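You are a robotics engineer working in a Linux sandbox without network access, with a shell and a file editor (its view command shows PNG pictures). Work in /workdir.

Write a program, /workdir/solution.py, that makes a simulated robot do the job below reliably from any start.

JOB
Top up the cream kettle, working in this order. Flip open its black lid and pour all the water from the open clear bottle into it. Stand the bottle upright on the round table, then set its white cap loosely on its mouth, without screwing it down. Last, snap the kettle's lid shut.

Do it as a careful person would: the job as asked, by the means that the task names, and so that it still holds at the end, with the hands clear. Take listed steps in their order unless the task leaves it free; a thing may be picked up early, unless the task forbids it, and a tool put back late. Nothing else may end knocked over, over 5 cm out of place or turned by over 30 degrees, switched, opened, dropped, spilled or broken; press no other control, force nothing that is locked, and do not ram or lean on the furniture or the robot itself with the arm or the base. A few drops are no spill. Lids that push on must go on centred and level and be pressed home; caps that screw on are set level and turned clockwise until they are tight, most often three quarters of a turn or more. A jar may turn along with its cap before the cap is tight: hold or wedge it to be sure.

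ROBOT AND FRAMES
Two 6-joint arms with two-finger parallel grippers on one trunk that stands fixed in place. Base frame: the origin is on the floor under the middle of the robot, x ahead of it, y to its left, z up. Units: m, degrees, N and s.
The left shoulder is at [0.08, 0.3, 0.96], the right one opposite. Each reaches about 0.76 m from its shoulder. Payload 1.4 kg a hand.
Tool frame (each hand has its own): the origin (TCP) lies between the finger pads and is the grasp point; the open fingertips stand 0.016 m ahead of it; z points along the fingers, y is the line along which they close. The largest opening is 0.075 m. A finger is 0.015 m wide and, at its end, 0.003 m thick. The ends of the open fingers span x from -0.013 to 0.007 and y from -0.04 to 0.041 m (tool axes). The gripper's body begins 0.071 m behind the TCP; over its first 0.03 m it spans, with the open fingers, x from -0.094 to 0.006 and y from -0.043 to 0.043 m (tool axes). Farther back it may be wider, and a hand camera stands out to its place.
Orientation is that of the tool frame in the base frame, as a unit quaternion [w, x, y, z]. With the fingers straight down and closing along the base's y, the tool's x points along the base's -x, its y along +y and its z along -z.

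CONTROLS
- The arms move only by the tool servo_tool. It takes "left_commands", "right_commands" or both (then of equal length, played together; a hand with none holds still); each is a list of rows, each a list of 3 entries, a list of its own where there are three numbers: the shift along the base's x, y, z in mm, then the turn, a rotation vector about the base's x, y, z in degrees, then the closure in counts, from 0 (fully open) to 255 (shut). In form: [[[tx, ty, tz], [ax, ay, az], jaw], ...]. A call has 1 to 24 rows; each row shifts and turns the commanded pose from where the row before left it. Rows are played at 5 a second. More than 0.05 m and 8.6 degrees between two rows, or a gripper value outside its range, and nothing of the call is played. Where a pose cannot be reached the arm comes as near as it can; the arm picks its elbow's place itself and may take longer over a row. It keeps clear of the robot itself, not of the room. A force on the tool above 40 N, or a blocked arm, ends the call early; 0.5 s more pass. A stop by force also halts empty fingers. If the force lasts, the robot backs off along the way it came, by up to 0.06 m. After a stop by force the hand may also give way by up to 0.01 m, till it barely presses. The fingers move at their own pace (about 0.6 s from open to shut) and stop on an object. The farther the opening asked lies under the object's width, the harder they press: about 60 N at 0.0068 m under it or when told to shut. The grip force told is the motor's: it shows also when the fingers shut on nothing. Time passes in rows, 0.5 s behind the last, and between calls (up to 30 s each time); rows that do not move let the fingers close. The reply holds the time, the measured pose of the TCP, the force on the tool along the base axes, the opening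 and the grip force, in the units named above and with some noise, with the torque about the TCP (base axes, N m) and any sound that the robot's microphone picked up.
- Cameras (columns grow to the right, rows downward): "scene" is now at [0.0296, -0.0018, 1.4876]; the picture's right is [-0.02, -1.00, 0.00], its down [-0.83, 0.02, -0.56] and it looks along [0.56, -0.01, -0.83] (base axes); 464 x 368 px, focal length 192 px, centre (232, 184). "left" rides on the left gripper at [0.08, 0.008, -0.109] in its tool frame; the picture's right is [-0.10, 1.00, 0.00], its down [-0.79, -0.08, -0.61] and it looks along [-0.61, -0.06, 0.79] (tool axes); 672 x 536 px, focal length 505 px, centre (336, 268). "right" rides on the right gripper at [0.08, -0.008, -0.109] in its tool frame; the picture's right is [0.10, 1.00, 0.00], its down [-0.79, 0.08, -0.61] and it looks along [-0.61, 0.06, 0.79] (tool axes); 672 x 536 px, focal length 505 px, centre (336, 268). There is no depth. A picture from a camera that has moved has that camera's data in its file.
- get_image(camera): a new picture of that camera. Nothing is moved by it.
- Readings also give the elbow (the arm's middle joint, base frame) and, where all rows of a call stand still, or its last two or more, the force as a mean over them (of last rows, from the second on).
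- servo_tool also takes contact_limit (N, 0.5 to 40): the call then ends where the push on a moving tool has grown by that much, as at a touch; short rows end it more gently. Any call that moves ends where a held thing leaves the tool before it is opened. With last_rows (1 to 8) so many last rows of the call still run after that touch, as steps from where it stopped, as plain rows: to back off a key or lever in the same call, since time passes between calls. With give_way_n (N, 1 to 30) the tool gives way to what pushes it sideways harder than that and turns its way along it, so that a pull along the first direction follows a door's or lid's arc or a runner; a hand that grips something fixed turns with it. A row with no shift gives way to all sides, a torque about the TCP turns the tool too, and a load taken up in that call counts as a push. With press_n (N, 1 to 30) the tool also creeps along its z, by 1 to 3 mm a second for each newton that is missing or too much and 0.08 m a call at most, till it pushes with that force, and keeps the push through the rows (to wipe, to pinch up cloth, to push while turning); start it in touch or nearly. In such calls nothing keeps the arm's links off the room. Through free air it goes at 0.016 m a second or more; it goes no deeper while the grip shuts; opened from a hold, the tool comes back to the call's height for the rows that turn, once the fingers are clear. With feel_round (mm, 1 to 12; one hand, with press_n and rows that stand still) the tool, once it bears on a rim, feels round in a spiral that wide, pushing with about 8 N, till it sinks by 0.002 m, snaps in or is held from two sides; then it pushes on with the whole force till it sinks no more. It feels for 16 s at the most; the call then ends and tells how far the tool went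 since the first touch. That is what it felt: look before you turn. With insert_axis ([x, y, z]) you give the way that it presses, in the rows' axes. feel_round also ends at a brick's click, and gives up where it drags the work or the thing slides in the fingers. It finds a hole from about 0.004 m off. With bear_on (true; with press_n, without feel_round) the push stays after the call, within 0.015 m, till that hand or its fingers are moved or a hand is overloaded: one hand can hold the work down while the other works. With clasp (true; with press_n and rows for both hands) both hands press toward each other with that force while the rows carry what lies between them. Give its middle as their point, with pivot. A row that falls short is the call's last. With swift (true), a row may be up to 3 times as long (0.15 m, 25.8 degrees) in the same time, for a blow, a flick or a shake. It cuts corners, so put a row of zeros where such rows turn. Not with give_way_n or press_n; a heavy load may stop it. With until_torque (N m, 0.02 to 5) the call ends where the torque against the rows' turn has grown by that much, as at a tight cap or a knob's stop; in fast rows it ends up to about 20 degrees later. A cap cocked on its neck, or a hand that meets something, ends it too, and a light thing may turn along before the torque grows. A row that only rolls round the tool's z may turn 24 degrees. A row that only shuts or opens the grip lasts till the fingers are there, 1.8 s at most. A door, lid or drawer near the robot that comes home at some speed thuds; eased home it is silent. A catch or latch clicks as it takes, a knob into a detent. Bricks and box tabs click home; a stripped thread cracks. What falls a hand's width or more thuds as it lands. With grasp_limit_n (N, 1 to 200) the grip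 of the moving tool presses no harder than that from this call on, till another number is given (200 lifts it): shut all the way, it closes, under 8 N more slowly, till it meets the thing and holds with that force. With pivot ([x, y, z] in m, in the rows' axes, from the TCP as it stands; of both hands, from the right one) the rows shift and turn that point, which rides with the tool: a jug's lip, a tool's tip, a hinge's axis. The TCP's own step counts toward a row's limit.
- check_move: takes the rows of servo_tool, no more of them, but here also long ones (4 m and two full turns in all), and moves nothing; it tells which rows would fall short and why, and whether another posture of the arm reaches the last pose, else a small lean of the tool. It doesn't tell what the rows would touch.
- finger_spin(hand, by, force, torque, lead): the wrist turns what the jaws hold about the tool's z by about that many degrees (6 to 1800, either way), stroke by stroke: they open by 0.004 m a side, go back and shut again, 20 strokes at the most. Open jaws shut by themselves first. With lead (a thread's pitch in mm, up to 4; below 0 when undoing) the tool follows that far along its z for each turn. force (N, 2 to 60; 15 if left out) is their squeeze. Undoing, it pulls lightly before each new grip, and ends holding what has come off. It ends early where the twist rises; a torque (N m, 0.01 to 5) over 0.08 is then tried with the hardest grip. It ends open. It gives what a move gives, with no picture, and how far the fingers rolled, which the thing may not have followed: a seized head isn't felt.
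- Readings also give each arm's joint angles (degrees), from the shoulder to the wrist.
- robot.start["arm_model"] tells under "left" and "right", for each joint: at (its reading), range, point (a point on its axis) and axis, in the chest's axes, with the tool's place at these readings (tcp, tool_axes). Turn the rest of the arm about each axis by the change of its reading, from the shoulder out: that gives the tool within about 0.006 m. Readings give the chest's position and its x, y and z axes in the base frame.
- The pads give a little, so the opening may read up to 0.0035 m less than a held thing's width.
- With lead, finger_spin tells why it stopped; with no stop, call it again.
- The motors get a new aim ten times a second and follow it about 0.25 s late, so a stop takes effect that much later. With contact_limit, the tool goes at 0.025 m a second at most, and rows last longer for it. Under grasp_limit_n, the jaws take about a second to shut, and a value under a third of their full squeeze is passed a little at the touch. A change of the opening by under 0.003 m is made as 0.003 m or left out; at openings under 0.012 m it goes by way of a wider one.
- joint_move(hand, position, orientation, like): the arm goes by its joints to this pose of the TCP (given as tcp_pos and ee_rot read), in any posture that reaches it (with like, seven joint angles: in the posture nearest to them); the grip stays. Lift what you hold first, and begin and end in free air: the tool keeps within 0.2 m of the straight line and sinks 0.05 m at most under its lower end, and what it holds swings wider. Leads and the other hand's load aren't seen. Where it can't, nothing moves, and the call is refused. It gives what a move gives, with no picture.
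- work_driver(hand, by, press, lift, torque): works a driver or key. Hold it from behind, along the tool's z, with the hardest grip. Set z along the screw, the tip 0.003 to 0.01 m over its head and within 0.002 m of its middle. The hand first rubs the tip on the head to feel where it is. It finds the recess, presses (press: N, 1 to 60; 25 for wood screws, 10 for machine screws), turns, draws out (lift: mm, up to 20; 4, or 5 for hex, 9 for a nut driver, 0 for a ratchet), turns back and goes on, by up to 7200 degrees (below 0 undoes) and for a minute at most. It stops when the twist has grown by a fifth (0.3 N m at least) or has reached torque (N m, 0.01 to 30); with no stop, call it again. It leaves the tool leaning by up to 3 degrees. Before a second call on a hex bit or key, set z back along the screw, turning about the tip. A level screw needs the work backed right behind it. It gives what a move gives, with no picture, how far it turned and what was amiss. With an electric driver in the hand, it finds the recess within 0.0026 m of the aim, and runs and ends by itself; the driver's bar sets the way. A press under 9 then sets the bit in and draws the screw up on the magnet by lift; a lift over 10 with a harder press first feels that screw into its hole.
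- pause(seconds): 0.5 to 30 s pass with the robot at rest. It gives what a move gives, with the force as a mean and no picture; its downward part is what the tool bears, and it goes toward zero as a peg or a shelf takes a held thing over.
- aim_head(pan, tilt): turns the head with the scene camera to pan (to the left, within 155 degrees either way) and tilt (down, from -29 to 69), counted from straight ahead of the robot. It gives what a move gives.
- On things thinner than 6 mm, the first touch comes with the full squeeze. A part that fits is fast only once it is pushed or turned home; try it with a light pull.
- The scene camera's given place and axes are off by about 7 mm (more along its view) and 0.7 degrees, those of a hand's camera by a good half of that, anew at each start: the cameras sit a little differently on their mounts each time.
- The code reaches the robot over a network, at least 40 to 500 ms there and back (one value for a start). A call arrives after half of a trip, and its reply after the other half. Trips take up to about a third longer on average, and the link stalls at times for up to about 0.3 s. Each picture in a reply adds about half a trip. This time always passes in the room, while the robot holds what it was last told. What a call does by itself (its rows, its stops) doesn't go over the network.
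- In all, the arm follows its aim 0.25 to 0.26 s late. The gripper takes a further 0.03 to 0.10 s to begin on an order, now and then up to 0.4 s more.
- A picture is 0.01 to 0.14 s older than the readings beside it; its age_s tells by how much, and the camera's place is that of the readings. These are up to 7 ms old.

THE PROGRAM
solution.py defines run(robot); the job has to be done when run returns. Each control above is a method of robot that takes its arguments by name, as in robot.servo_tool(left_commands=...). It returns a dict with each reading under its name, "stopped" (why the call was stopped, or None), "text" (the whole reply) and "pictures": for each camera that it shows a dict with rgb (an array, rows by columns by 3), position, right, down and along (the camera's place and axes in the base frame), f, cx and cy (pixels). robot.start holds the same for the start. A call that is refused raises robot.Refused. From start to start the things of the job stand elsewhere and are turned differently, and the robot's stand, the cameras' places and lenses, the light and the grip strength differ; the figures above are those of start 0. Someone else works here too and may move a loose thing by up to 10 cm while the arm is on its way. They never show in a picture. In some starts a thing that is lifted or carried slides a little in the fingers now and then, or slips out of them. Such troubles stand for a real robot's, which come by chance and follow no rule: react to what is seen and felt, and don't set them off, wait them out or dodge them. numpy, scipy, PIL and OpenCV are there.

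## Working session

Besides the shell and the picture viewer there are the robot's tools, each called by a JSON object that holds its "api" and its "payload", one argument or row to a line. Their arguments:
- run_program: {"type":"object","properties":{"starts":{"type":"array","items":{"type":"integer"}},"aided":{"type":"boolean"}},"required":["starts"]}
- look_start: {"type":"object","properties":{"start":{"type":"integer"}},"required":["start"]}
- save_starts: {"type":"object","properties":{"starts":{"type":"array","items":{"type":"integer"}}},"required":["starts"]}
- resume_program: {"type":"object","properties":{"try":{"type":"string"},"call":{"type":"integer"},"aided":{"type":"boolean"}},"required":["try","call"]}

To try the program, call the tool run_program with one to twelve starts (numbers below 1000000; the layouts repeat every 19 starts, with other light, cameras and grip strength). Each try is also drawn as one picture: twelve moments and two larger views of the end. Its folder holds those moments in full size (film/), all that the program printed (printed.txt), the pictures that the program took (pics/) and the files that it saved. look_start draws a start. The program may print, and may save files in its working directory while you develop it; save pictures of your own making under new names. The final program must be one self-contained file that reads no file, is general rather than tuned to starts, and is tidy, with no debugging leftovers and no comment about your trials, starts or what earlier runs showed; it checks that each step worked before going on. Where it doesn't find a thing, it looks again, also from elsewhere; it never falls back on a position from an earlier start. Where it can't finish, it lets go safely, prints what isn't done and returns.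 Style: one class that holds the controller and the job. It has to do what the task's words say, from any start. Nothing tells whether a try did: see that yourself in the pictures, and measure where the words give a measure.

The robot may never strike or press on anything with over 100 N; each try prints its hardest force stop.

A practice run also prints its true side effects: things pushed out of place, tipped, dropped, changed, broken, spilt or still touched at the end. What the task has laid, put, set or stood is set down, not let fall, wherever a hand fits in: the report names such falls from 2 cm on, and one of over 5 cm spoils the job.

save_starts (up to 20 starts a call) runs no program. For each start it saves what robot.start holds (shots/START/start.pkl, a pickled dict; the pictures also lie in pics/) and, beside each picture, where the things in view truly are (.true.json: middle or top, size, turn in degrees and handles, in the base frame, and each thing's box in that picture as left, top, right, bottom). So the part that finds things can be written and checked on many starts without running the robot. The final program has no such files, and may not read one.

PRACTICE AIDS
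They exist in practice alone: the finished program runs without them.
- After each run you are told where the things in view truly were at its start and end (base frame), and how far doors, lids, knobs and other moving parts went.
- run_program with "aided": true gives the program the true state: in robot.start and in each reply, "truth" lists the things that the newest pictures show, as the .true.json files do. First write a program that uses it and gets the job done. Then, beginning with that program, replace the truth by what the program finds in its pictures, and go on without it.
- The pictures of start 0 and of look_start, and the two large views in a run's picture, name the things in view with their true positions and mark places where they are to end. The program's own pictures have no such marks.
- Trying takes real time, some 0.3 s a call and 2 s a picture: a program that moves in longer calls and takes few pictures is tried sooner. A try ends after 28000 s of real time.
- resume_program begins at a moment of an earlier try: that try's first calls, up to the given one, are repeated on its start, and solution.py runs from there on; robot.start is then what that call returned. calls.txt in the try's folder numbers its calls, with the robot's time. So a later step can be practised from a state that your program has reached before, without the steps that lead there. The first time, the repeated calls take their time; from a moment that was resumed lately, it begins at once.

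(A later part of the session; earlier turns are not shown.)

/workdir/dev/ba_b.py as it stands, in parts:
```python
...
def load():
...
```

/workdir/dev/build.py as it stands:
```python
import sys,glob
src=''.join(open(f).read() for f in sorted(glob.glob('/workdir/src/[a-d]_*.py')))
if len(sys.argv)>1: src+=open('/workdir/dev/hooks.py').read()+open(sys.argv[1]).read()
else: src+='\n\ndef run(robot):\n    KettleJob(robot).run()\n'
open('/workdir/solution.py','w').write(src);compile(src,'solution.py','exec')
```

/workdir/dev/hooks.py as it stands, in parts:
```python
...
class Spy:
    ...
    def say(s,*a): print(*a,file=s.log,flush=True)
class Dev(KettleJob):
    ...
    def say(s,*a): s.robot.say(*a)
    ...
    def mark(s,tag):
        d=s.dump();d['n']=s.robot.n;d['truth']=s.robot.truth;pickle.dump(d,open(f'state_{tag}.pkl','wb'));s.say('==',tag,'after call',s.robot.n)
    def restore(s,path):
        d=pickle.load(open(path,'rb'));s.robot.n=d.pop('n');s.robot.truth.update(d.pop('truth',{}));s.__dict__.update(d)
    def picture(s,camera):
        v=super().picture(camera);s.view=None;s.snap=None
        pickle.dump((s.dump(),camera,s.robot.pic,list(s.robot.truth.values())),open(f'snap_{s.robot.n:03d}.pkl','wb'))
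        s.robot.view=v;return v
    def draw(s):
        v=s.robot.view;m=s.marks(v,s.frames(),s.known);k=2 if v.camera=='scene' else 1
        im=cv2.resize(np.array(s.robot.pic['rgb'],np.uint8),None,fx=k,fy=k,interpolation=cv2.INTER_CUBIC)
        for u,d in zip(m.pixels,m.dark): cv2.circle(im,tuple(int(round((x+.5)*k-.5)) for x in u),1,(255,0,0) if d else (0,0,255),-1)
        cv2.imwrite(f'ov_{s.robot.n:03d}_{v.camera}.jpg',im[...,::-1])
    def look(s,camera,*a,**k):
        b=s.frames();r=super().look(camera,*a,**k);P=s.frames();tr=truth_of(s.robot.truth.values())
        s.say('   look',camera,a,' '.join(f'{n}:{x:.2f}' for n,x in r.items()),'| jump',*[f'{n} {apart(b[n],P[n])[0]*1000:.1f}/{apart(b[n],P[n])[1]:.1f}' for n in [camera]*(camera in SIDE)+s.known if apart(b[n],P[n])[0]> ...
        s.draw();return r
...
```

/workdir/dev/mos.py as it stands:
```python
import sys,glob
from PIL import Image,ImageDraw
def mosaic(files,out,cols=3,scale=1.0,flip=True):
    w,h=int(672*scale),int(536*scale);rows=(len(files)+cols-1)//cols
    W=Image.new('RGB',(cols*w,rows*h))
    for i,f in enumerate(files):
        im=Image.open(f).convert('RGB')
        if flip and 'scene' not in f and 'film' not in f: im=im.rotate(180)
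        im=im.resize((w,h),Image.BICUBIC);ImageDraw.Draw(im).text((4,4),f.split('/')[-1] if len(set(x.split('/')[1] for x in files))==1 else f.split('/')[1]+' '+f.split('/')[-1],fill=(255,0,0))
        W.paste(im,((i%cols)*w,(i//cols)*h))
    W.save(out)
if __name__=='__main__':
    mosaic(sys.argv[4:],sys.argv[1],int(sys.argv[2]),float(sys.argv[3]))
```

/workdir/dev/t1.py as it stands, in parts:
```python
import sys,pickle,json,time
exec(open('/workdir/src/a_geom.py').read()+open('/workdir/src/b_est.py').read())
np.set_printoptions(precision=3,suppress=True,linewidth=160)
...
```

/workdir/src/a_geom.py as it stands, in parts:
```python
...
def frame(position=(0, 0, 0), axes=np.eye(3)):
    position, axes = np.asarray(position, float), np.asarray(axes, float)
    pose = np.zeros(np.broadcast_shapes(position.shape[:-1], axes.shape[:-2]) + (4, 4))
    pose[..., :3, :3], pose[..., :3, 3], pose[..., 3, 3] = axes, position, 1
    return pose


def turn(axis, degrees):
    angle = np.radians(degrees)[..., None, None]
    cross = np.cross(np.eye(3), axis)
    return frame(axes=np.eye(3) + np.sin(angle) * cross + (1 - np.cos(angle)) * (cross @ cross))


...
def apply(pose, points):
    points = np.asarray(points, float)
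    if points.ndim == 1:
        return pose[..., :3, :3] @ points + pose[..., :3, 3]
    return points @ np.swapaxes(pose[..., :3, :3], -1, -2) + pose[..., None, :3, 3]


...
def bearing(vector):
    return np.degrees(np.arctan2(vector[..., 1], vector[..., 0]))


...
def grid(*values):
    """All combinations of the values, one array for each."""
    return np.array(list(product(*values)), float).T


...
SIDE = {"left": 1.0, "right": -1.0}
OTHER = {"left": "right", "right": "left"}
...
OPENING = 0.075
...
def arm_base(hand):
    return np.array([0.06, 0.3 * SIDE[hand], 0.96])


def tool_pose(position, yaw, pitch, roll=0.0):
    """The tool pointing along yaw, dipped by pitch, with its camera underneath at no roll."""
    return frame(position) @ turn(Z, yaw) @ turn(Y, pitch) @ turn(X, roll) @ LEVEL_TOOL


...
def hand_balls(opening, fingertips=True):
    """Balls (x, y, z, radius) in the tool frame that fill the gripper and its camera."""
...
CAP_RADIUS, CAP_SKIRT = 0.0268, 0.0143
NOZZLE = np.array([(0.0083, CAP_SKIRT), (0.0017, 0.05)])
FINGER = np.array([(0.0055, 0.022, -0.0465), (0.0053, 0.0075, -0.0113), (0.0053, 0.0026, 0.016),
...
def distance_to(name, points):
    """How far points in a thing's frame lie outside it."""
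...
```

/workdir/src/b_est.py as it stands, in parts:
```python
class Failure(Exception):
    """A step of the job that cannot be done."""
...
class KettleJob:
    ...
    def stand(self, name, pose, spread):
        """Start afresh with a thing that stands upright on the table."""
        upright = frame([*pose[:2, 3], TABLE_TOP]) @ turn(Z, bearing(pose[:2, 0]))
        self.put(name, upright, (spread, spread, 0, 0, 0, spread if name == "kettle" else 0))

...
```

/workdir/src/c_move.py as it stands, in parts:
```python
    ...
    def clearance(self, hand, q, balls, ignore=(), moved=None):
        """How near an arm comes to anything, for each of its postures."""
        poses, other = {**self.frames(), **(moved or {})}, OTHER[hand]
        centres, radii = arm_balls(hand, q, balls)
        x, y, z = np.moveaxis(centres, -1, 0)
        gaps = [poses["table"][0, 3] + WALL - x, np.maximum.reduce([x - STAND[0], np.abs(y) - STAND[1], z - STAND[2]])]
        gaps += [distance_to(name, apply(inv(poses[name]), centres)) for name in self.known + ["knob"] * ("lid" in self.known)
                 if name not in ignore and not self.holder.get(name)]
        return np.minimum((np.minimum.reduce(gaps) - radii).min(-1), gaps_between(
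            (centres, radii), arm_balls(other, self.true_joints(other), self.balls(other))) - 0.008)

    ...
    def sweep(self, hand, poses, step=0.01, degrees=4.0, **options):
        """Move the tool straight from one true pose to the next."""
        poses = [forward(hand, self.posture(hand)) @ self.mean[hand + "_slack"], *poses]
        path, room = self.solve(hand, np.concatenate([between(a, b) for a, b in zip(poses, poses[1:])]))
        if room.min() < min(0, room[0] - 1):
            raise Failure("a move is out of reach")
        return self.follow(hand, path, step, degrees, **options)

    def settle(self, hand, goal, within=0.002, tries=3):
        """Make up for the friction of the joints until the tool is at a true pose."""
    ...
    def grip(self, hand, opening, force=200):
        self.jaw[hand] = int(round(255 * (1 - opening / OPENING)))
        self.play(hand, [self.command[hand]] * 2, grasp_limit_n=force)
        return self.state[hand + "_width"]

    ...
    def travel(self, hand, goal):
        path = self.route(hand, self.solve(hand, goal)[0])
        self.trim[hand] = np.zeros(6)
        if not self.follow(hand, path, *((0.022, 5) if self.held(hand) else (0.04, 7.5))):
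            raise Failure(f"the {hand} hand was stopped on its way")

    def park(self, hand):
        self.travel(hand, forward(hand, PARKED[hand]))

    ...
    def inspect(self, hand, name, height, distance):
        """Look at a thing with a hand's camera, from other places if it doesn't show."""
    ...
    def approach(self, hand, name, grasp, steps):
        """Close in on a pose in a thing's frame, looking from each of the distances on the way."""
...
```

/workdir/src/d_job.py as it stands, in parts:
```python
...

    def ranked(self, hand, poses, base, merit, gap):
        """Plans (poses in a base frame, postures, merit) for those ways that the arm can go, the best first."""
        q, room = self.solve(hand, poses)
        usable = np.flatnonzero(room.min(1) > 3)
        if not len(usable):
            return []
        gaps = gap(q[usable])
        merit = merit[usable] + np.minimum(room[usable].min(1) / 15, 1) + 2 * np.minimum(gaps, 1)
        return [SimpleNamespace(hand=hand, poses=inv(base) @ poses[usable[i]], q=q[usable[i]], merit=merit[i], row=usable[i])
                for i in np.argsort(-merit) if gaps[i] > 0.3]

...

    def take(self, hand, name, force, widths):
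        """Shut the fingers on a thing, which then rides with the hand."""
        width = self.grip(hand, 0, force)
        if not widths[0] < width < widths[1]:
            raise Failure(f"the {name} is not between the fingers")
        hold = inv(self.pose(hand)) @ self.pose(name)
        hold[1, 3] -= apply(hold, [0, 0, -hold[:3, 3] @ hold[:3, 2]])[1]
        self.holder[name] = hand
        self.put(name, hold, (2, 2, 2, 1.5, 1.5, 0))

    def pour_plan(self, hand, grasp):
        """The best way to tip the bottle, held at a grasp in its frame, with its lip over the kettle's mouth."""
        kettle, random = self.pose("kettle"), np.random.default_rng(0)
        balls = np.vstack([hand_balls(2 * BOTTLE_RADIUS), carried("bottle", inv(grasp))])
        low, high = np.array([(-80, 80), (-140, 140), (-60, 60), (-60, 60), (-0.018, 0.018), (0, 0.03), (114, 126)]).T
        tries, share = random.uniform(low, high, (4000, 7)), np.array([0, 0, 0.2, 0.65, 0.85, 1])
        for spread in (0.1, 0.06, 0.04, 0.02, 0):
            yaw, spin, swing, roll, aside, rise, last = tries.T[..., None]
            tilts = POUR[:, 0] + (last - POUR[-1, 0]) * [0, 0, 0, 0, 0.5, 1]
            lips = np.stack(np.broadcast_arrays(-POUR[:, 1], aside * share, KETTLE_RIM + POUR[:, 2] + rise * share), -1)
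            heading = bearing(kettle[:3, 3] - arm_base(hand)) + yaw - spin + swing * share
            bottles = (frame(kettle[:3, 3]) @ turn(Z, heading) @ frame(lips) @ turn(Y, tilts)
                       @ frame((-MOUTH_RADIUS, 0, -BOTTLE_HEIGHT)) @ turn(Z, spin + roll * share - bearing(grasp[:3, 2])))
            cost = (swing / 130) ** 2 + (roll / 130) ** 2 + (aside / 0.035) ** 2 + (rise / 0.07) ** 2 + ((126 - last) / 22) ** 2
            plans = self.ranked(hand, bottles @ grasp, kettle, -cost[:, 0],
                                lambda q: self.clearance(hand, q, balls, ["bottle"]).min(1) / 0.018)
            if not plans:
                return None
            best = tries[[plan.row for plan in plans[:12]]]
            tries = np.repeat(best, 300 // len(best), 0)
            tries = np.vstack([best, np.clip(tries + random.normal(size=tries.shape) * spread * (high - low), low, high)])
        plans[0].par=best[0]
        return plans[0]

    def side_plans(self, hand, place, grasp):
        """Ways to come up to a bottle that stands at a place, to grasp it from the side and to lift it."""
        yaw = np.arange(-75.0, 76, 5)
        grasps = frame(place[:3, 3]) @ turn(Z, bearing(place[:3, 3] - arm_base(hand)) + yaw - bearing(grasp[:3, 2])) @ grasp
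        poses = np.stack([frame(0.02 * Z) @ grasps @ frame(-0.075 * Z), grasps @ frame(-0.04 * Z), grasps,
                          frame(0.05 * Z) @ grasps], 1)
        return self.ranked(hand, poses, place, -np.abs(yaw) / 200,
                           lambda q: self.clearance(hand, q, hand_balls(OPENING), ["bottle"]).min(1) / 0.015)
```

```bash
cd /workdir && python3 - <<'EOF'
s=open('src/d_job.py').read()
s=s.replace('''    def ranked(self, hand, poses, base, merit, gap):''','''    def ranked(self, hand, poses, base, merit, gap, strict=True):''')
s=s.replace("usable = np.flatnonzero(room.min(1) > 3)","usable = np.flatnonzero(room.min(1) > (3 if strict else -6))")
s=s.replace("if gaps[i] > 0.3]","if gaps[i] > 0.3 or not strict]")
s=s.replace('''["bottle"]).min(1) / 0.018)''','''["bottle"]).min(1) / 0.018, spread < 0.05)''')
s=s.replace("(4000, 7)","(3000, 7)")
a=s.index('    def take(');b=s.index('    def pour_plan(')
s=s[:a]+s[b:]
a=s.index('    def side_plans(')
s=s[:a]+'''    def grasp_plans(self, hand, name, place, grasp, ignore=()):
        """Ways to reach a grasp on a round thing at a place, from behind and from above."""
        yaw, balls = np.arange(-75.0, 76, 5), hand_balls(OPENING)
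        heading = bearing(place[:3, 3] - arm_base(hand)) + yaw - bearing(grasp[:3, 2])
        grasps = frame(place[:3, 3]) @ turn(Z, heading) @ grasp
        poses = np.stack([grasps @ frame(-0.09 * Z), grasps, frame(0.05 * Z) @ grasps], 1)

        def gap(q):
            return np.minimum(self.clearance(hand, q, balls, [name, "table", *ignore]),
                              self.clearance(hand, q, balls[balls[:, 2] < -0.035], [name, *ignore])).min(1) / 0.02

        return self.ranked(hand, poses, place, -(yaw / 90) ** 2, gap)

    def take(self, hand, name, force, width):
        """Shut the fingers on a round thing, which centres it between them; then it rides with the hand."""
        if abs(self.grip(hand, 0, force) - width + 0.001) > 0.005:
            raise Failure(f"the {name} is not between the fingers")
        hold = inv(self.pose(hand)) @ self.pose(name)
        self.holder[name] = hand
        self.put(name, frame(hold[:3, 3] * [1, 0, 1]) @ turn(Y, bearing(hold[[2, 0], 2])), (2, 1, 2, 0.7, 1.5, 0))

    def carry_pose(self, name, place, height=0.0):
        """The pose of the tool that puts a held thing at a height over a place."""
        return frame(height * Z) @ place @ inv(self.mean[name])

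    def lower(self, name, place):
        """Let a held thing down on a place until it sinks no more, and take the pressure off again."""
        hand, stalls = self.holder[name], 0
        for height in np.arange(0.004, -0.04, -0.004):
            before = self.read[hand][2, 3]
            self.sweep(hand, [self.carry_pose(name, place, height)])
            stalls = stalls + 1 if before - self.read[hand][2, 3] < 0.001 else 0
            if stalls > 1 and height < -0.006:
                self.sweep(hand, [self.pose(hand)])
                return
        raise Failure(f"the {name} finds no support")

    def let_go(self, name):
        """Open the fingers and back away from a thing that has been set down."""
        hand, pose = self.holder[name], self.pose(name)
        self.grip(hand, OPENING)
        self.holder[name], self.load[hand] = None, 0.0
        self.stand(name, pose, 4)
        self.sweep(hand, [frame(0.01 * Z) @ self.pose(hand) @ frame(-0.075 * Z)], 0.012)

    def cap_plans(self, mouth):
        """Pairs of ways to pick the cap up and to set it on a mouth, the best first."""
        pairs = []
        for hand, pitch in product(SIDE, (50, 58, 66, 74)):
            grasp = tool_pose(0.0015 * Z, 0, pitch) @ frame(-CAP_PINCH)
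            for pick in self.grasp_plans(hand, "cap", self.pose("cap"), grasp)[:1]:
                for put in self.grasp_plans(hand, "cap", mouth, grasp, ["bottle"])[:1]:
                    pairs.append((pick.merit + put.merit - abs(pitch - 66) / 60, pick))
        return sorted(pairs, key=lambda pair: -pair[0])

    def free_spot(self):
        """A place on the table for the held bottle that leaves room for what is still to do."""
        hand, centre = self.holder["bottle"], self.pose("table")[:3, 3]
        spots = grid(*[np.arange(-0.18, 0.19, 0.03)] * 2, [0]).T
        spots = centre + spots[norm(spots, axis=1) < 0.185]
        kettle = distance_to("kettle", apply(inv(self.pose("kettle")), spots + 0.08 * Z))
        cap = norm(spots - self.pose("cap")[:3, 3], axis=1)
        reach = sum(np.abs(norm((spots - arm_base(side))[:, :2], axis=1) - 0.5) for side in (hand, "left", "right"))
        merit = 2 * np.minimum(kettle / 0.16, 1) + 2 * np.minimum(cap / 0.15, 1) - 2 * reach
        options = []
        for i in [i for i in np.argsort(-merit) if kettle[i] > 0.07 and cap[i] > 0.09][:24:2]:
            for plan in self.grasp_plans(hand, "bottle", frame(spots[i]), inv(self.mean["bottle"]))[:1]:
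                capping = self.cap_plans(frame(spots[i] + BOTTLE_HEIGHT * Z))
                options.append((merit[i] + plan.merit + (capping[0][0] if capping else 0),
                                frame(spots[i]) @ plan.poses[1] @ self.mean["bottle"]))
        if not options:
            raise Failure("there is no free place for the bottle")
        return max(options, key=lambda option: option[0])[1]

    def stand_bottle(self):
        hand, place = self.holder["bottle"], self.free_spot()
        self.travel(hand, self.carry_pose("bottle", place, 0.05))
        self.settle(hand, self.carry_pose("bottle", place, 0.03), 0.004, 1)
        self.sweep(hand, [self.carry_pose("bottle", place, 0.008)])
        self.lower("bottle", place)
        self.let_go("bottle")
'''
open('src/d_job.py','w').write(s)
s=open('src/a_geom.py').read()
s=s.replace('''NOZZLE = ''','''CAP_PINCH = np.array([0.002, 0, 0.0168])
NOZZLE = ''')
open('src/a_geom.py','w').write(s)
s=open('src/c_move.py').read()
s=s.replace('''"lid" in self.known)
''','''"lid" in self.known)
''')
open('src/c_move.py','w').write(s)
s=open('dev/hooks.py').read()
s=s.replace("s.__dict__.update(d)\n    def picture","s.load={h:0. for h in SIDE};s.trim={h:np.zeros(6) for h in SIDE};s.__dict__.update(d)\n    def picture")
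open('dev/hooks.py','w').write(s)
EOF
cat > dev/x7.py <<'EOF'

def run(robot):
    j=Dev(robot,'011_start5/state_back');h='right'
    j.put('bottle',frame([.098,0,-.019+.0005])@turn(Y,-100),(3,1,3,1,3,0));j.say(j.mean['bottle'])
    t=time.time();place=j.free_spot();j.say('spot',place[:3,3],time.time()-t)
    j.travel(h,j.carry_pose('bottle',place,.05));j.inspect('left','bottle',.09,.3);j.say(j.mean['bottle']);j.park('left')
    j.stand_bottle();j.look(h,'bottle');j.mark('stood')
    m=j.pose('bottle')@frame(BOTTLE_HEIGHT*Z);pick=j.cap_plans(m)[0][1];j.say('pick',pick.hand,pick.merit,pick.q)
    if pick.hand!=h: j.park(h)
    h=pick.hand
    j.inspect(h,'cap',.01,.25)
    j.approach(h,'cap',pick.poses[1],(.08,.035))
    j.look(h,'cap')
    j.take(h,'cap',10,2*CAP_RADIUS);j.look(h,'cap')
    j.sweep(h,[frame(.05*Z)@j.pose(h)]);j.look(h,'cap');j.say(j.mean['cap'])
    put=j.grasp_plans(h,'cap',m,inv(j.mean['cap']),['bottle'])[0];spin=put.poses[1]@j.mean['cap']
    def mouth(): return frame(j.pose('bottle')[:3,3]+BOTTLE_HEIGHT*Z)@turn(Z,bearing((m@spin)[:2,0]))
    j.travel(h,j.carry_pose('cap',mouth(),.05));j.look(h,'bottle')
    for z in (.025,.012,.012):
        j.sweep(h,[j.carry_pose('cap',mouth(),z)]);j.settle(h,j.carry_pose('cap',mouth(),z),.001,2);j.look(h,'bottle')
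    j.mark('above')
    j.lower('cap',mouth());j.look(h);j.say('rel',inv(mouth())@j.pose('cap'));j.inspect(OTHER[h],'bottle',.15,.22)
    j.grip(h,OPENING);j.picture(h);j.draw();j.picture(OTHER[h]);j.draw()
    j.sweep(h,[frame(0.02 * Z) @ j.pose(h) @ frame(-0.06 * Z)]);j.picture(h);j.draw()
    j.say([t for t in j.robot.truth.values() if 'bottle' in t['name']])
EOF
python3 dev/build.py dev/x7.py
```

```text
(no output)
```

{"api": "resume_program", "payload": {
  "try": "011_start5",
  "call": 76,
  "aided": true
}}

```text
start 5: the program crashed; ended at 126 s after 0 calls; force stops 0; side effects: berry squeeze is still touched; picture: runs/013_start5/film.png
truly, at the start (base frame, m): kettle lid middle [0.551, 0.132, 0.919], turned to -0.0 degrees (shut 0.0, open 82.0); berry squeeze bottle middle [0.538, -0.138, 0.807], turned -5.0 degrees; kettle middle [0.559, 0.159, 0.818], turned 73.0 degrees; second bistro table top top [0.58, 0.0, 0.72], turned 0.0 degrees; berry squeeze bottle cap middle [0.42, -0.186, 0.745], turned 0.0 degrees; kettle switch middle [0.659, 0.153, 0.742], turned to -0.0 degrees (shut 0.0, open 14.0)
truly, at the end (base frame, m): kettle lid middle [0.565, 0.18, 0.976], turned to 81.8 degrees (shut 0.0, open 82.0); berry squeeze bottle middle [0.429, 0.14, 0.902], turned 51.0 degrees; kettle middle [0.559, 0.159, 0.818], turned 73.0 degrees; second bistro table top top [0.58, 0.0, 0.72], turned 0.0 degrees; kettle switch middle [0.659, 0.153, 0.742], turned to 0.0 degrees (shut 0.0, open 14.0)
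truly, parts that move: kettle lid turns from 0 (shut) to 82 (open) degrees: -0 at the start, -0 to 81.8 on the way, 81.8 at the end; kettle switch turns from 0 (shut) to 14 (open) degrees: -0 at the start, -0 to -0 on the way, 0 at the end
Traceback (most recent call last):
  File "solution.py", line 1275, in run
    t=time.time();place=j.free_spot();j.say('spot',place[:3,3],time.time()-t)
                        ~~~~~~~~~~~^^
  File "solution.py", line 1200, in free_spot
    raise Failure("there is no free place for the bottle")
<run_path>.Failure: there is no free place for the bottle
```

```bash
cd /workdir && cut -c1-260 runs/013_start5/trace.txt
```

```text
[[-0.174  0.    -0.985  0.098]
 [ 0.     1.     0.     0.   ]
 [ 0.985  0.    -0.174 -0.018]
 [ 0.     0.     0.     1.   ]]
```

```bash
cd /workdir && sed -i 's/\[.098,0,-.019+.0005\]/[.098,0,.0174]/' dev/x7.py && python3 dev/build.py dev/x7.py
```

```text
(no output)
```

{"api": "resume_program", "payload": {
  "try": "011_start5",
  "call": 76,
  "aided": true
}}

```text
start 5: the program ran to its end; ended at 211 s after 57 calls; force stops 0; side effects: none; picture: runs/014_start5/film.png
truly, at the start (base frame, m): kettle lid middle [0.551, 0.132, 0.919], turned to -0.0 degrees (shut 0.0, open 82.0); berry squeeze bottle middle [0.538, -0.138, 0.807], turned -5.0 degrees; kettle middle [0.559, 0.159, 0.818], turned 73.0 degrees; second bistro table top top [0.58, 0.0, 0.72], turned 0.0 degrees; berry squeeze bottle cap middle [0.42, -0.186, 0.745], turned 0.0 degrees; kettle switch middle [0.659, 0.153, 0.742], turned to -0.0 degrees (shut 0.0, open 14.0)
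truly, at the end (base frame, m): berry squeeze bottle middle [0.549, -0.124, 0.807], turned 62.0 degrees; kettle middle [0.559, 0.159, 0.818], turned 73.0 degrees; second bistro table top top [0.58, 0.0, 0.72], turned 0.0 degrees; berry squeeze bottle cap middle [0.549, -0.124, 0.911], turned 2.0 degrees; kettle switch middle [0.659, 0.153, 0.742], turned to 0.0 degrees (shut 0.0, open 14.0)
truly, parts that move: kettle lid turns from 0 (shut) to 82 (open) degrees: -0 at the start, -0 to 81.8 on the way, 81.8 at the end; kettle switch turns from 0 (shut) to 14 (open) degrees: -0 at the start, -0 to -0 on the way, 0 at the end
```

```bash
cd /workdir && cut -c1-260 runs/014_start5/trace.txt
```

```text
[[-0.174  0.    -0.985  0.098]
 [ 0.     1.     0.     0.   ]
 [ 0.985  0.    -0.174  0.017]
 [ 0.     0.     0.     1.   ]]
spot [ 0.542 -0.119  0.72 ] 1.0718839168548584
#77 t132.9 servo_tool right n24 p[ 0.486 -0.129  0.914] F[-2.8 -1.4  3.1] T[ 0.06 -0.03 -0.06] w0.0592 g21.9   
#78 t134.4 servo_tool right n4 p[ 0.539 -0.118  0.875] F[-5.2 -3.2  2.9] T[0.02 0.   0.  ] w0.0592 g22.2   
#79 t138.0 servo_tool left n14 p[0.462 0.061 0.991] F[-5.1  2.6 -2.7] T[0.04 0.06 0.08] w0.0748 g0.0   
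#80 pic left
   look left ('bottle',) table:0.63 bottle:0.81 | jump bottle 2.9/0.5 cap 3.1/0.0 | err kettle[-6.  1.  0.] bottle[-5. -2.  1.] cap[-5.  1.  0.] lid 81.6 81.8
[[-0.183  0.001 -0.983  0.097]
 [ 0.     1.     0.001  0.   ]
 [ 0.983  0.    -0.183  0.016]
 [ 0.     0.     0.     1.   ]]
#81 t141.9 servo_tool left n13 p[0.369 0.377 1.093] F[3.1 0.4 3.3] T[-0.03 -0.06 -0.03] w0.0748 g0.0   
#82 t146.7 servo_tool right n15 p[ 0.549 -0.114  0.876] F[ 1.2 -0.1  1.2] T[ 0.02  0.09 -0.04] w0.0592 g22.4   
   off before [-17.331  -1.854  -1.932  -0.032   0.584  -0.895] base [ 2.245 -0.206 17.391]
#83 t148.1 servo_tool right n4 p[ 0.547 -0.115  0.857] F[-0.5  0.1  1.1] T[0.   0.06 0.02] w0.0592 g22.1   
   off after [ 1.805 -0.564 -0.649 -0.205  0.015 -0.461] base [-0.179 -1.105 -1.656]
#84 t149.8 servo_tool right n5 p[ 0.544 -0.116  0.832] F[-4.1 -0.4  3.8] T[ 0.    0.1  -0.05] w0.0592 g22.4   
#85 t151.1 servo_tool right n3 p[ 0.544 -0.116  0.829] F[-3.   0.   2.9] T[ 0.01  0.01 -0.04] w0.0592 g22.4   
#86 t152.2 servo_tool right n3 p[ 0.546 -0.115  0.828] F[0.7 0.1 2. ] T[-0.01  0.09 -0.01] w0.0592 g22.4   
#87 t153.5 servo_tool right n3 p[ 0.546 -0.115  0.828] F[-2.1  0.3  3.6] T[-0.05  0.08 -0.01] w0.0592 g22.0   
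#88 t154.7 servo_tool right n3 p[ 0.547 -0.114  0.828] F[-2.9  0.7  4.2] T[-0.1   0.17 -0.09] w0.0592 g22.4   
#89 t155.9 servo_tool right n3 p[ 0.547 -0.115  0.829] F[0.  0.7 1.8] T[-0.02  0.01 -0.02] w0.0592 g22.0   
#90 t157.1 servo_tool right n2 p[ 0.547 -0.115  0.829] F[0.1 1.1 2.7] T[ 0.    0.07 -0.01] w0.0751 g0.1   
#91 t159.5 servo_tool right n9 p[ 0.499 -0.173  0.84 ] F[ 2.9  0.6 -3.2] T[ 0.03  0.07 -0.06] w0.0751 g0.1   
#92 pic right
   look right ('bottle',) kettle:0.61 lid:0.95 bottle:0.58 | jump table 1.1/0.0 lid 1.7/0.4 bottle 3.8/0.0 | err kettle[-6.  2.  0.] bottle[-6.  1.  0.] cap[-5.  2.  0.] lid 81.9 81.8
== stood after call 92
pick right 3.0 [[ 17.923  13.186 130.109  12.711  -0.141  -0.16 ]
 [ 17.936  33.491 124.989  -2.473  -0.146  -0.148]
 [ 17.936  24.693 123.188   8.125  -0.146  -0.148]]
#93 t162.9 servo_tool right n11 p[ 0.359 -0.231  0.811] F[ 5.   1.  -3.3] T[0.02 0.04 0.04] w0.0751 g0.1   
#94 pic right
   look right ('cap',) table:0.49 kettle:0.71 bottle:0.85 cap:0.57 | jump right 2.6/0.4 | err kettle[-6.  2.  0.] bottle[-7.  2.  0.] cap[-5.  3.  0.] lid 81.9 81.8
#95 t164.9 servo_tool right n4 p[ 0.386 -0.197  0.81 ] F[-5.5 -2.   0.9] T[-0.04 -0.07  0.03] w0.0751 g0.0   
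#96 pic right
   look right ('cap',) table:0.50 kettle:1.07 bottle:0.84 cap:0.57 | jump right 1.5/0.2 | err kettle[-6.  2.  0.] bottle[-7.  2.  0.] cap[-5.  3.  0.] lid 81.9 81.8
#97 t167.2 servo_tool right n6 p[ 0.402 -0.191  0.769] F[-2.6 -1.   3.6] T[-0.01  0.07  0.02] w0.0751 g0.1   
   off before [ 4.56  -2.53   3.025 -0.404  0.85  -0.953] base [-2.007 -3.315 -4.618]
#98 t168.4 servo_tool right n3 p[ 0.403 -0.188  0.77 ] F[ 0.  -0.7 -1.2] T[0.01 0.05 0.06] w0.0751 g0.0   
   off after [ 2.217  0.327  3.379 -0.341  0.515 -0.508] base [-0.72   0.109 -3.989]
#99 pic right
   look right ('cap',) table:0.52 bottle:0.83 cap:0.57 | jump right 1.5/0.2 | err kettle[-6.  2.  0.] bottle[-7.  2.  0.] cap[-5.  3.  0.] lid 81.9 81.8
#100 t170.9 servo_tool right n7 p[ 0.417 -0.182  0.742] F[-5.4 -1.8  3.4] T[ 0.01  0.02 -0.02] w0.0751 g0.1   
   off before [-0.027  0.341  0.83  -0.267  0.194  0.041] base [ 0.238  0.437 -0.747]
   off after [-0.027  0.341  0.83  -0.267  0.194  0.041] base [ 0.238  0.437 -0.747]
#101 pic right
   look right ('cap',) table:0.47 bottle:0.76 cap:0.61 | jump right 1.1/0.1 | err kettle[-6.  2.  0.] bottle[-7.  2.  0.] cap[-5.  3.  0.] lid 81.9 81.8
#102 t174.3 servo_tool right n2 p[ 0.418 -0.182  0.742] F[-2.4 -2.4  1.6] T[ 0.    0.06 -0.01] w0.0544 g11.7   
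#103 pic right
   look right ('cap',) table:0.44 bottle:0.74 cap:0.68 | jump right 1.0/0.2 cap 1.1/0.6 | err kettle[-6.  2.  0.] bottle[-7.  2.  0.] cap[-5.  3.  1.] lid 81.9 81.8
#104 t176.7 servo_tool right n7 p[ 0.416 -0.183  0.783] F[ 0.1 -0.3 -2.2] T[ 0.02 -0.07  0.05] w0.0544 g11.6   
#105 pic right
   look right ('cap',) table:0.50 kettle:1.09 bottle:0.77 cap:0.68 | jump right 1.2/0.1 cap 1.2/0.1 | err kettle[-6.  2.  0.] bottle[-7.  2.  0.] cap[-5.  2.  1.] lid 81.9 81.8
[[-0.916 -0.001 -0.401  0.005]
 [-0.     1.    -0.002  0.   ]
 [ 0.401 -0.002 -0.916  0.016]
 [ 0.     0.     0.     1.   ]]
#106 t180.6 servo_tool right n14 p[ 0.546 -0.121  0.966] F[-9.1 -3.1 -4.2] T[ 0.   -0.11  0.05] w0.0544 g9.1   
#107 pic right
   look right ('bottle',) table:0.65 kettle:0.70 cap:0.61 bottle:0.53 | jump | err kettle[-6.  2.  0.] bottle[-6.  2.  0.] cap[-6.  3. -0.] lid 81.9 81.8
#108 t182.7 servo_tool right n5 p[ 0.548 -0.12   0.937] F[-3.1 -0.9 -0.3] T[0.   0.01 0.07] w0.0544 g8.6   
   off before [ 2.995 -0.947  5.251 -0.843  0.852 -1.462] base [-0.256 -1.122 -6.01 ]
#109 t183.9 servo_tool right n3 p[ 0.548 -0.12   0.937] F[6.  2.7 1.5] T[0.01 0.05 0.06] w0.0544 g9.0   
#110 t185.2 servo_tool right n3 p[ 0.549 -0.119  0.939] F[6.8 2.8 1.3] T[0.02 0.01 0.02] w0.0544 g8.7   
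   off after [ 1.128 -0.796  3.472  0.038  0.276  0.212] base [ 0.621 -0.625 -3.631]
#111 pic right
   look right ('bottle',) table:0.66 kettle:0.75 cap:0.67 bottle:0.57 | jump right 1.7/0.1 cap 1.7/0.1 | err kettle[-6.  2.  0.] bottle[-6.  2.  0.] cap[-6.  3.  1.] lid 81.9 81.8
#112 t187.1 servo_tool right n4 p[ 0.548 -0.118  0.929] F[6.3 2.9 0.8] T[-0.01  0.06  0.05] w0.0544 g9.3   
   off before [ 0.27  -0.522  0.778 -0.037  0.284  0.265] base [ 0.245 -0.467 -0.82 ]
   off after [ 0.27  -0.522  0.778 -0.037  0.284  0.265] base [ 0.245 -0.467 -0.82 ]
#113 pic right
   look right ('bottle',) table:0.65 kettle:0.76 cap:0.68 bottle:0.61 | jump | err kettle[-6.  2.  0.] bottle[-6.  2.  0.] cap[-6.  2. -0.] lid 81.9 81.8
#114 t188.9 servo_tool right n3 p[ 0.548 -0.118  0.929] F[7.  2.2 0.6] T[-0.01  0.06  0.03] w0.0544 g9.2   
   off before [ 0.361 -0.731  0.829 -0.036  0.326  0.273] base [ 0.261 -0.685 -0.903]
#115 t190.1 servo_tool right n3 p[ 0.548 -0.118  0.929] F[6.9 3.  1.9] T[-0.03  0.06  0.02] w0.0544 g9.4   
#116 t191.3 servo_tool right n3 p[ 0.548 -0.118  0.929] F[5.2 2.6 0.4] T[-0.02  0.04  0.  ] w0.0544 g9.1   
   off after [ 0.603 -0.272  1.34   0.244 -0.092  0.059] base [ 0.085 -0.262 -1.469]
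#117 pic right
   look right ('bottle',) table:0.66 kettle:0.76 cap:0.68 bottle:0.62 | jump | err kettle[-6.  2.  0.] bottle[-6.  2.  0.] cap[-6.  2.  0.] lid 81.9 81.8
== above after call 117
#118 t193.0 servo_tool right n3 p[ 0.548 -0.118  0.925] F[0.1 0.3 0.6] T[-0.02  0.03  0.02] w0.0544 g9.5   
#119 t194.2 servo_tool right n3 p[ 0.548 -0.117  0.921] F[-0.7 -0.9 -0.3] T[-0.02  0.07  0.02] w0.0544 g9.3   
#120 t195.4 servo_tool right n3 p[ 0.549 -0.118  0.919] F[4.3 1.4 1.9] T[-0.02  0.06 -0.05] w0.0544 g8.9   
#121 t196.6 servo_tool right n3 p[ 0.548 -0.117  0.913] F[4.9 2.5 1.2] T[-0.03  0.05  0.03] w0.0544 g8.6   
#122 t197.8 servo_tool right n3 p[ 0.548 -0.117  0.909] F[5.4 1.9 1.1] T[0.01 0.09 0.05] w0.0544 g8.9   
#123 t199.0 servo_tool right n3 p[ 0.548 -0.117  0.909] F[10.4  3.8  3.4] T[-0.05  0.19 -0.01] w0.0544 g9.3   
#124 t200.2 servo_tool right n3 p[ 0.549 -0.117  0.909] F[8.8 3.2 5.8] T[-0.02  0.17 -0.01] w0.0544 g9.3   
#125 t201.6 servo_tool right n4 p[ 0.549 -0.118  0.909] F[ 1.4  1.4 -0.7] T[-0.01  0.03 -0.03] w0.0544 g8.5   
#126 pic right
   look right () table:0.57 kettle:0.76 bottle:0.77 cap:0.53 | jump right 1.0/0.2 | err kettle[-6.  2.  0.] bottle[-7.  3.  0.] cap[-7.  2. -0.] lid 81.9 81.8
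rel [[ 1.     0.008 -0.021  0.001]
 [-0.008  1.     0.005  0.   ]
 [ 0.021 -0.004  1.    -0.009]
 [ 0.     0.     0.     1.   ]]
#127 t205.8 servo_tool left n15 p[ 0.492 -0.013  0.952] F[-5.8  2.5 -0.9] T[-0.04 -0.09  0.08] w0.0748 g0.1   
#128 pic left
   look left ('bottle',) table:0.49 cap:0.60 bottle:0.57 | jump left 3.5/0.4 kettle 1.1/0.1 bottle 29.0/61.2 | err kettle[-5.  2.  0.] bottle[  1. -25.   0.] cap[-7.  2.  0.] lid 81.9 81.8
#129 t207.5 servo_tool right n2 p[ 0.549 -0.118  0.91 ] F[ 3.4  1.2 -0.3] T[-0.02  0.06 -0.02] w0.0751 g0.0   
#130 pic right
#131 pic left
#132 t210.5 servo_tool right n10 p[ 0.524 -0.127  0.98 ] F[ 0.6  0.1 -1.8] T[ 0.03  0.   -0.02] w0.0751 g0.0   
#133 pic right
[{'name': 'berry squeeze bottle', 'centre': [0.549, -0.124, 0.807], 'size': [0.062, 0.062, 0.175], 'yaw': 62.0, 'tilt': 0, 'foot_top_z': [0.72, 0.895]}, {'name': 'berry squeeze bottle cap', 'centre': [0.549, -0.124, 0.911], 'size': [0.055, 0.054, 0.05], 'yaw':
```

```bash
cd /workdir && tail -1 runs/014_start5/trace.txt; python3 dev/mos.py /tmp/m.png 3 .8 $(ls runs/014_start5/ov_{080,096,103,107,117,126,128,131,133}_*.jpg)
```

```text
[{'name': 'berry squeeze bottle', 'centre': [0.549, -0.124, 0.807], 'size': [0.062, 0.062, 0.175], 'yaw': 62.0, 'tilt': 0, 'foot_top_z': [0.72, 0.895]}, {'name': 'berry squeeze bottle cap', 'centre': [0.549, -0.124, 0.911], 'size': [0.055, 0.054, 0.05], 'yaw': 2.0, 'tilt': 0, 'foot_top_z': [0.886, 0.936]}]
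```

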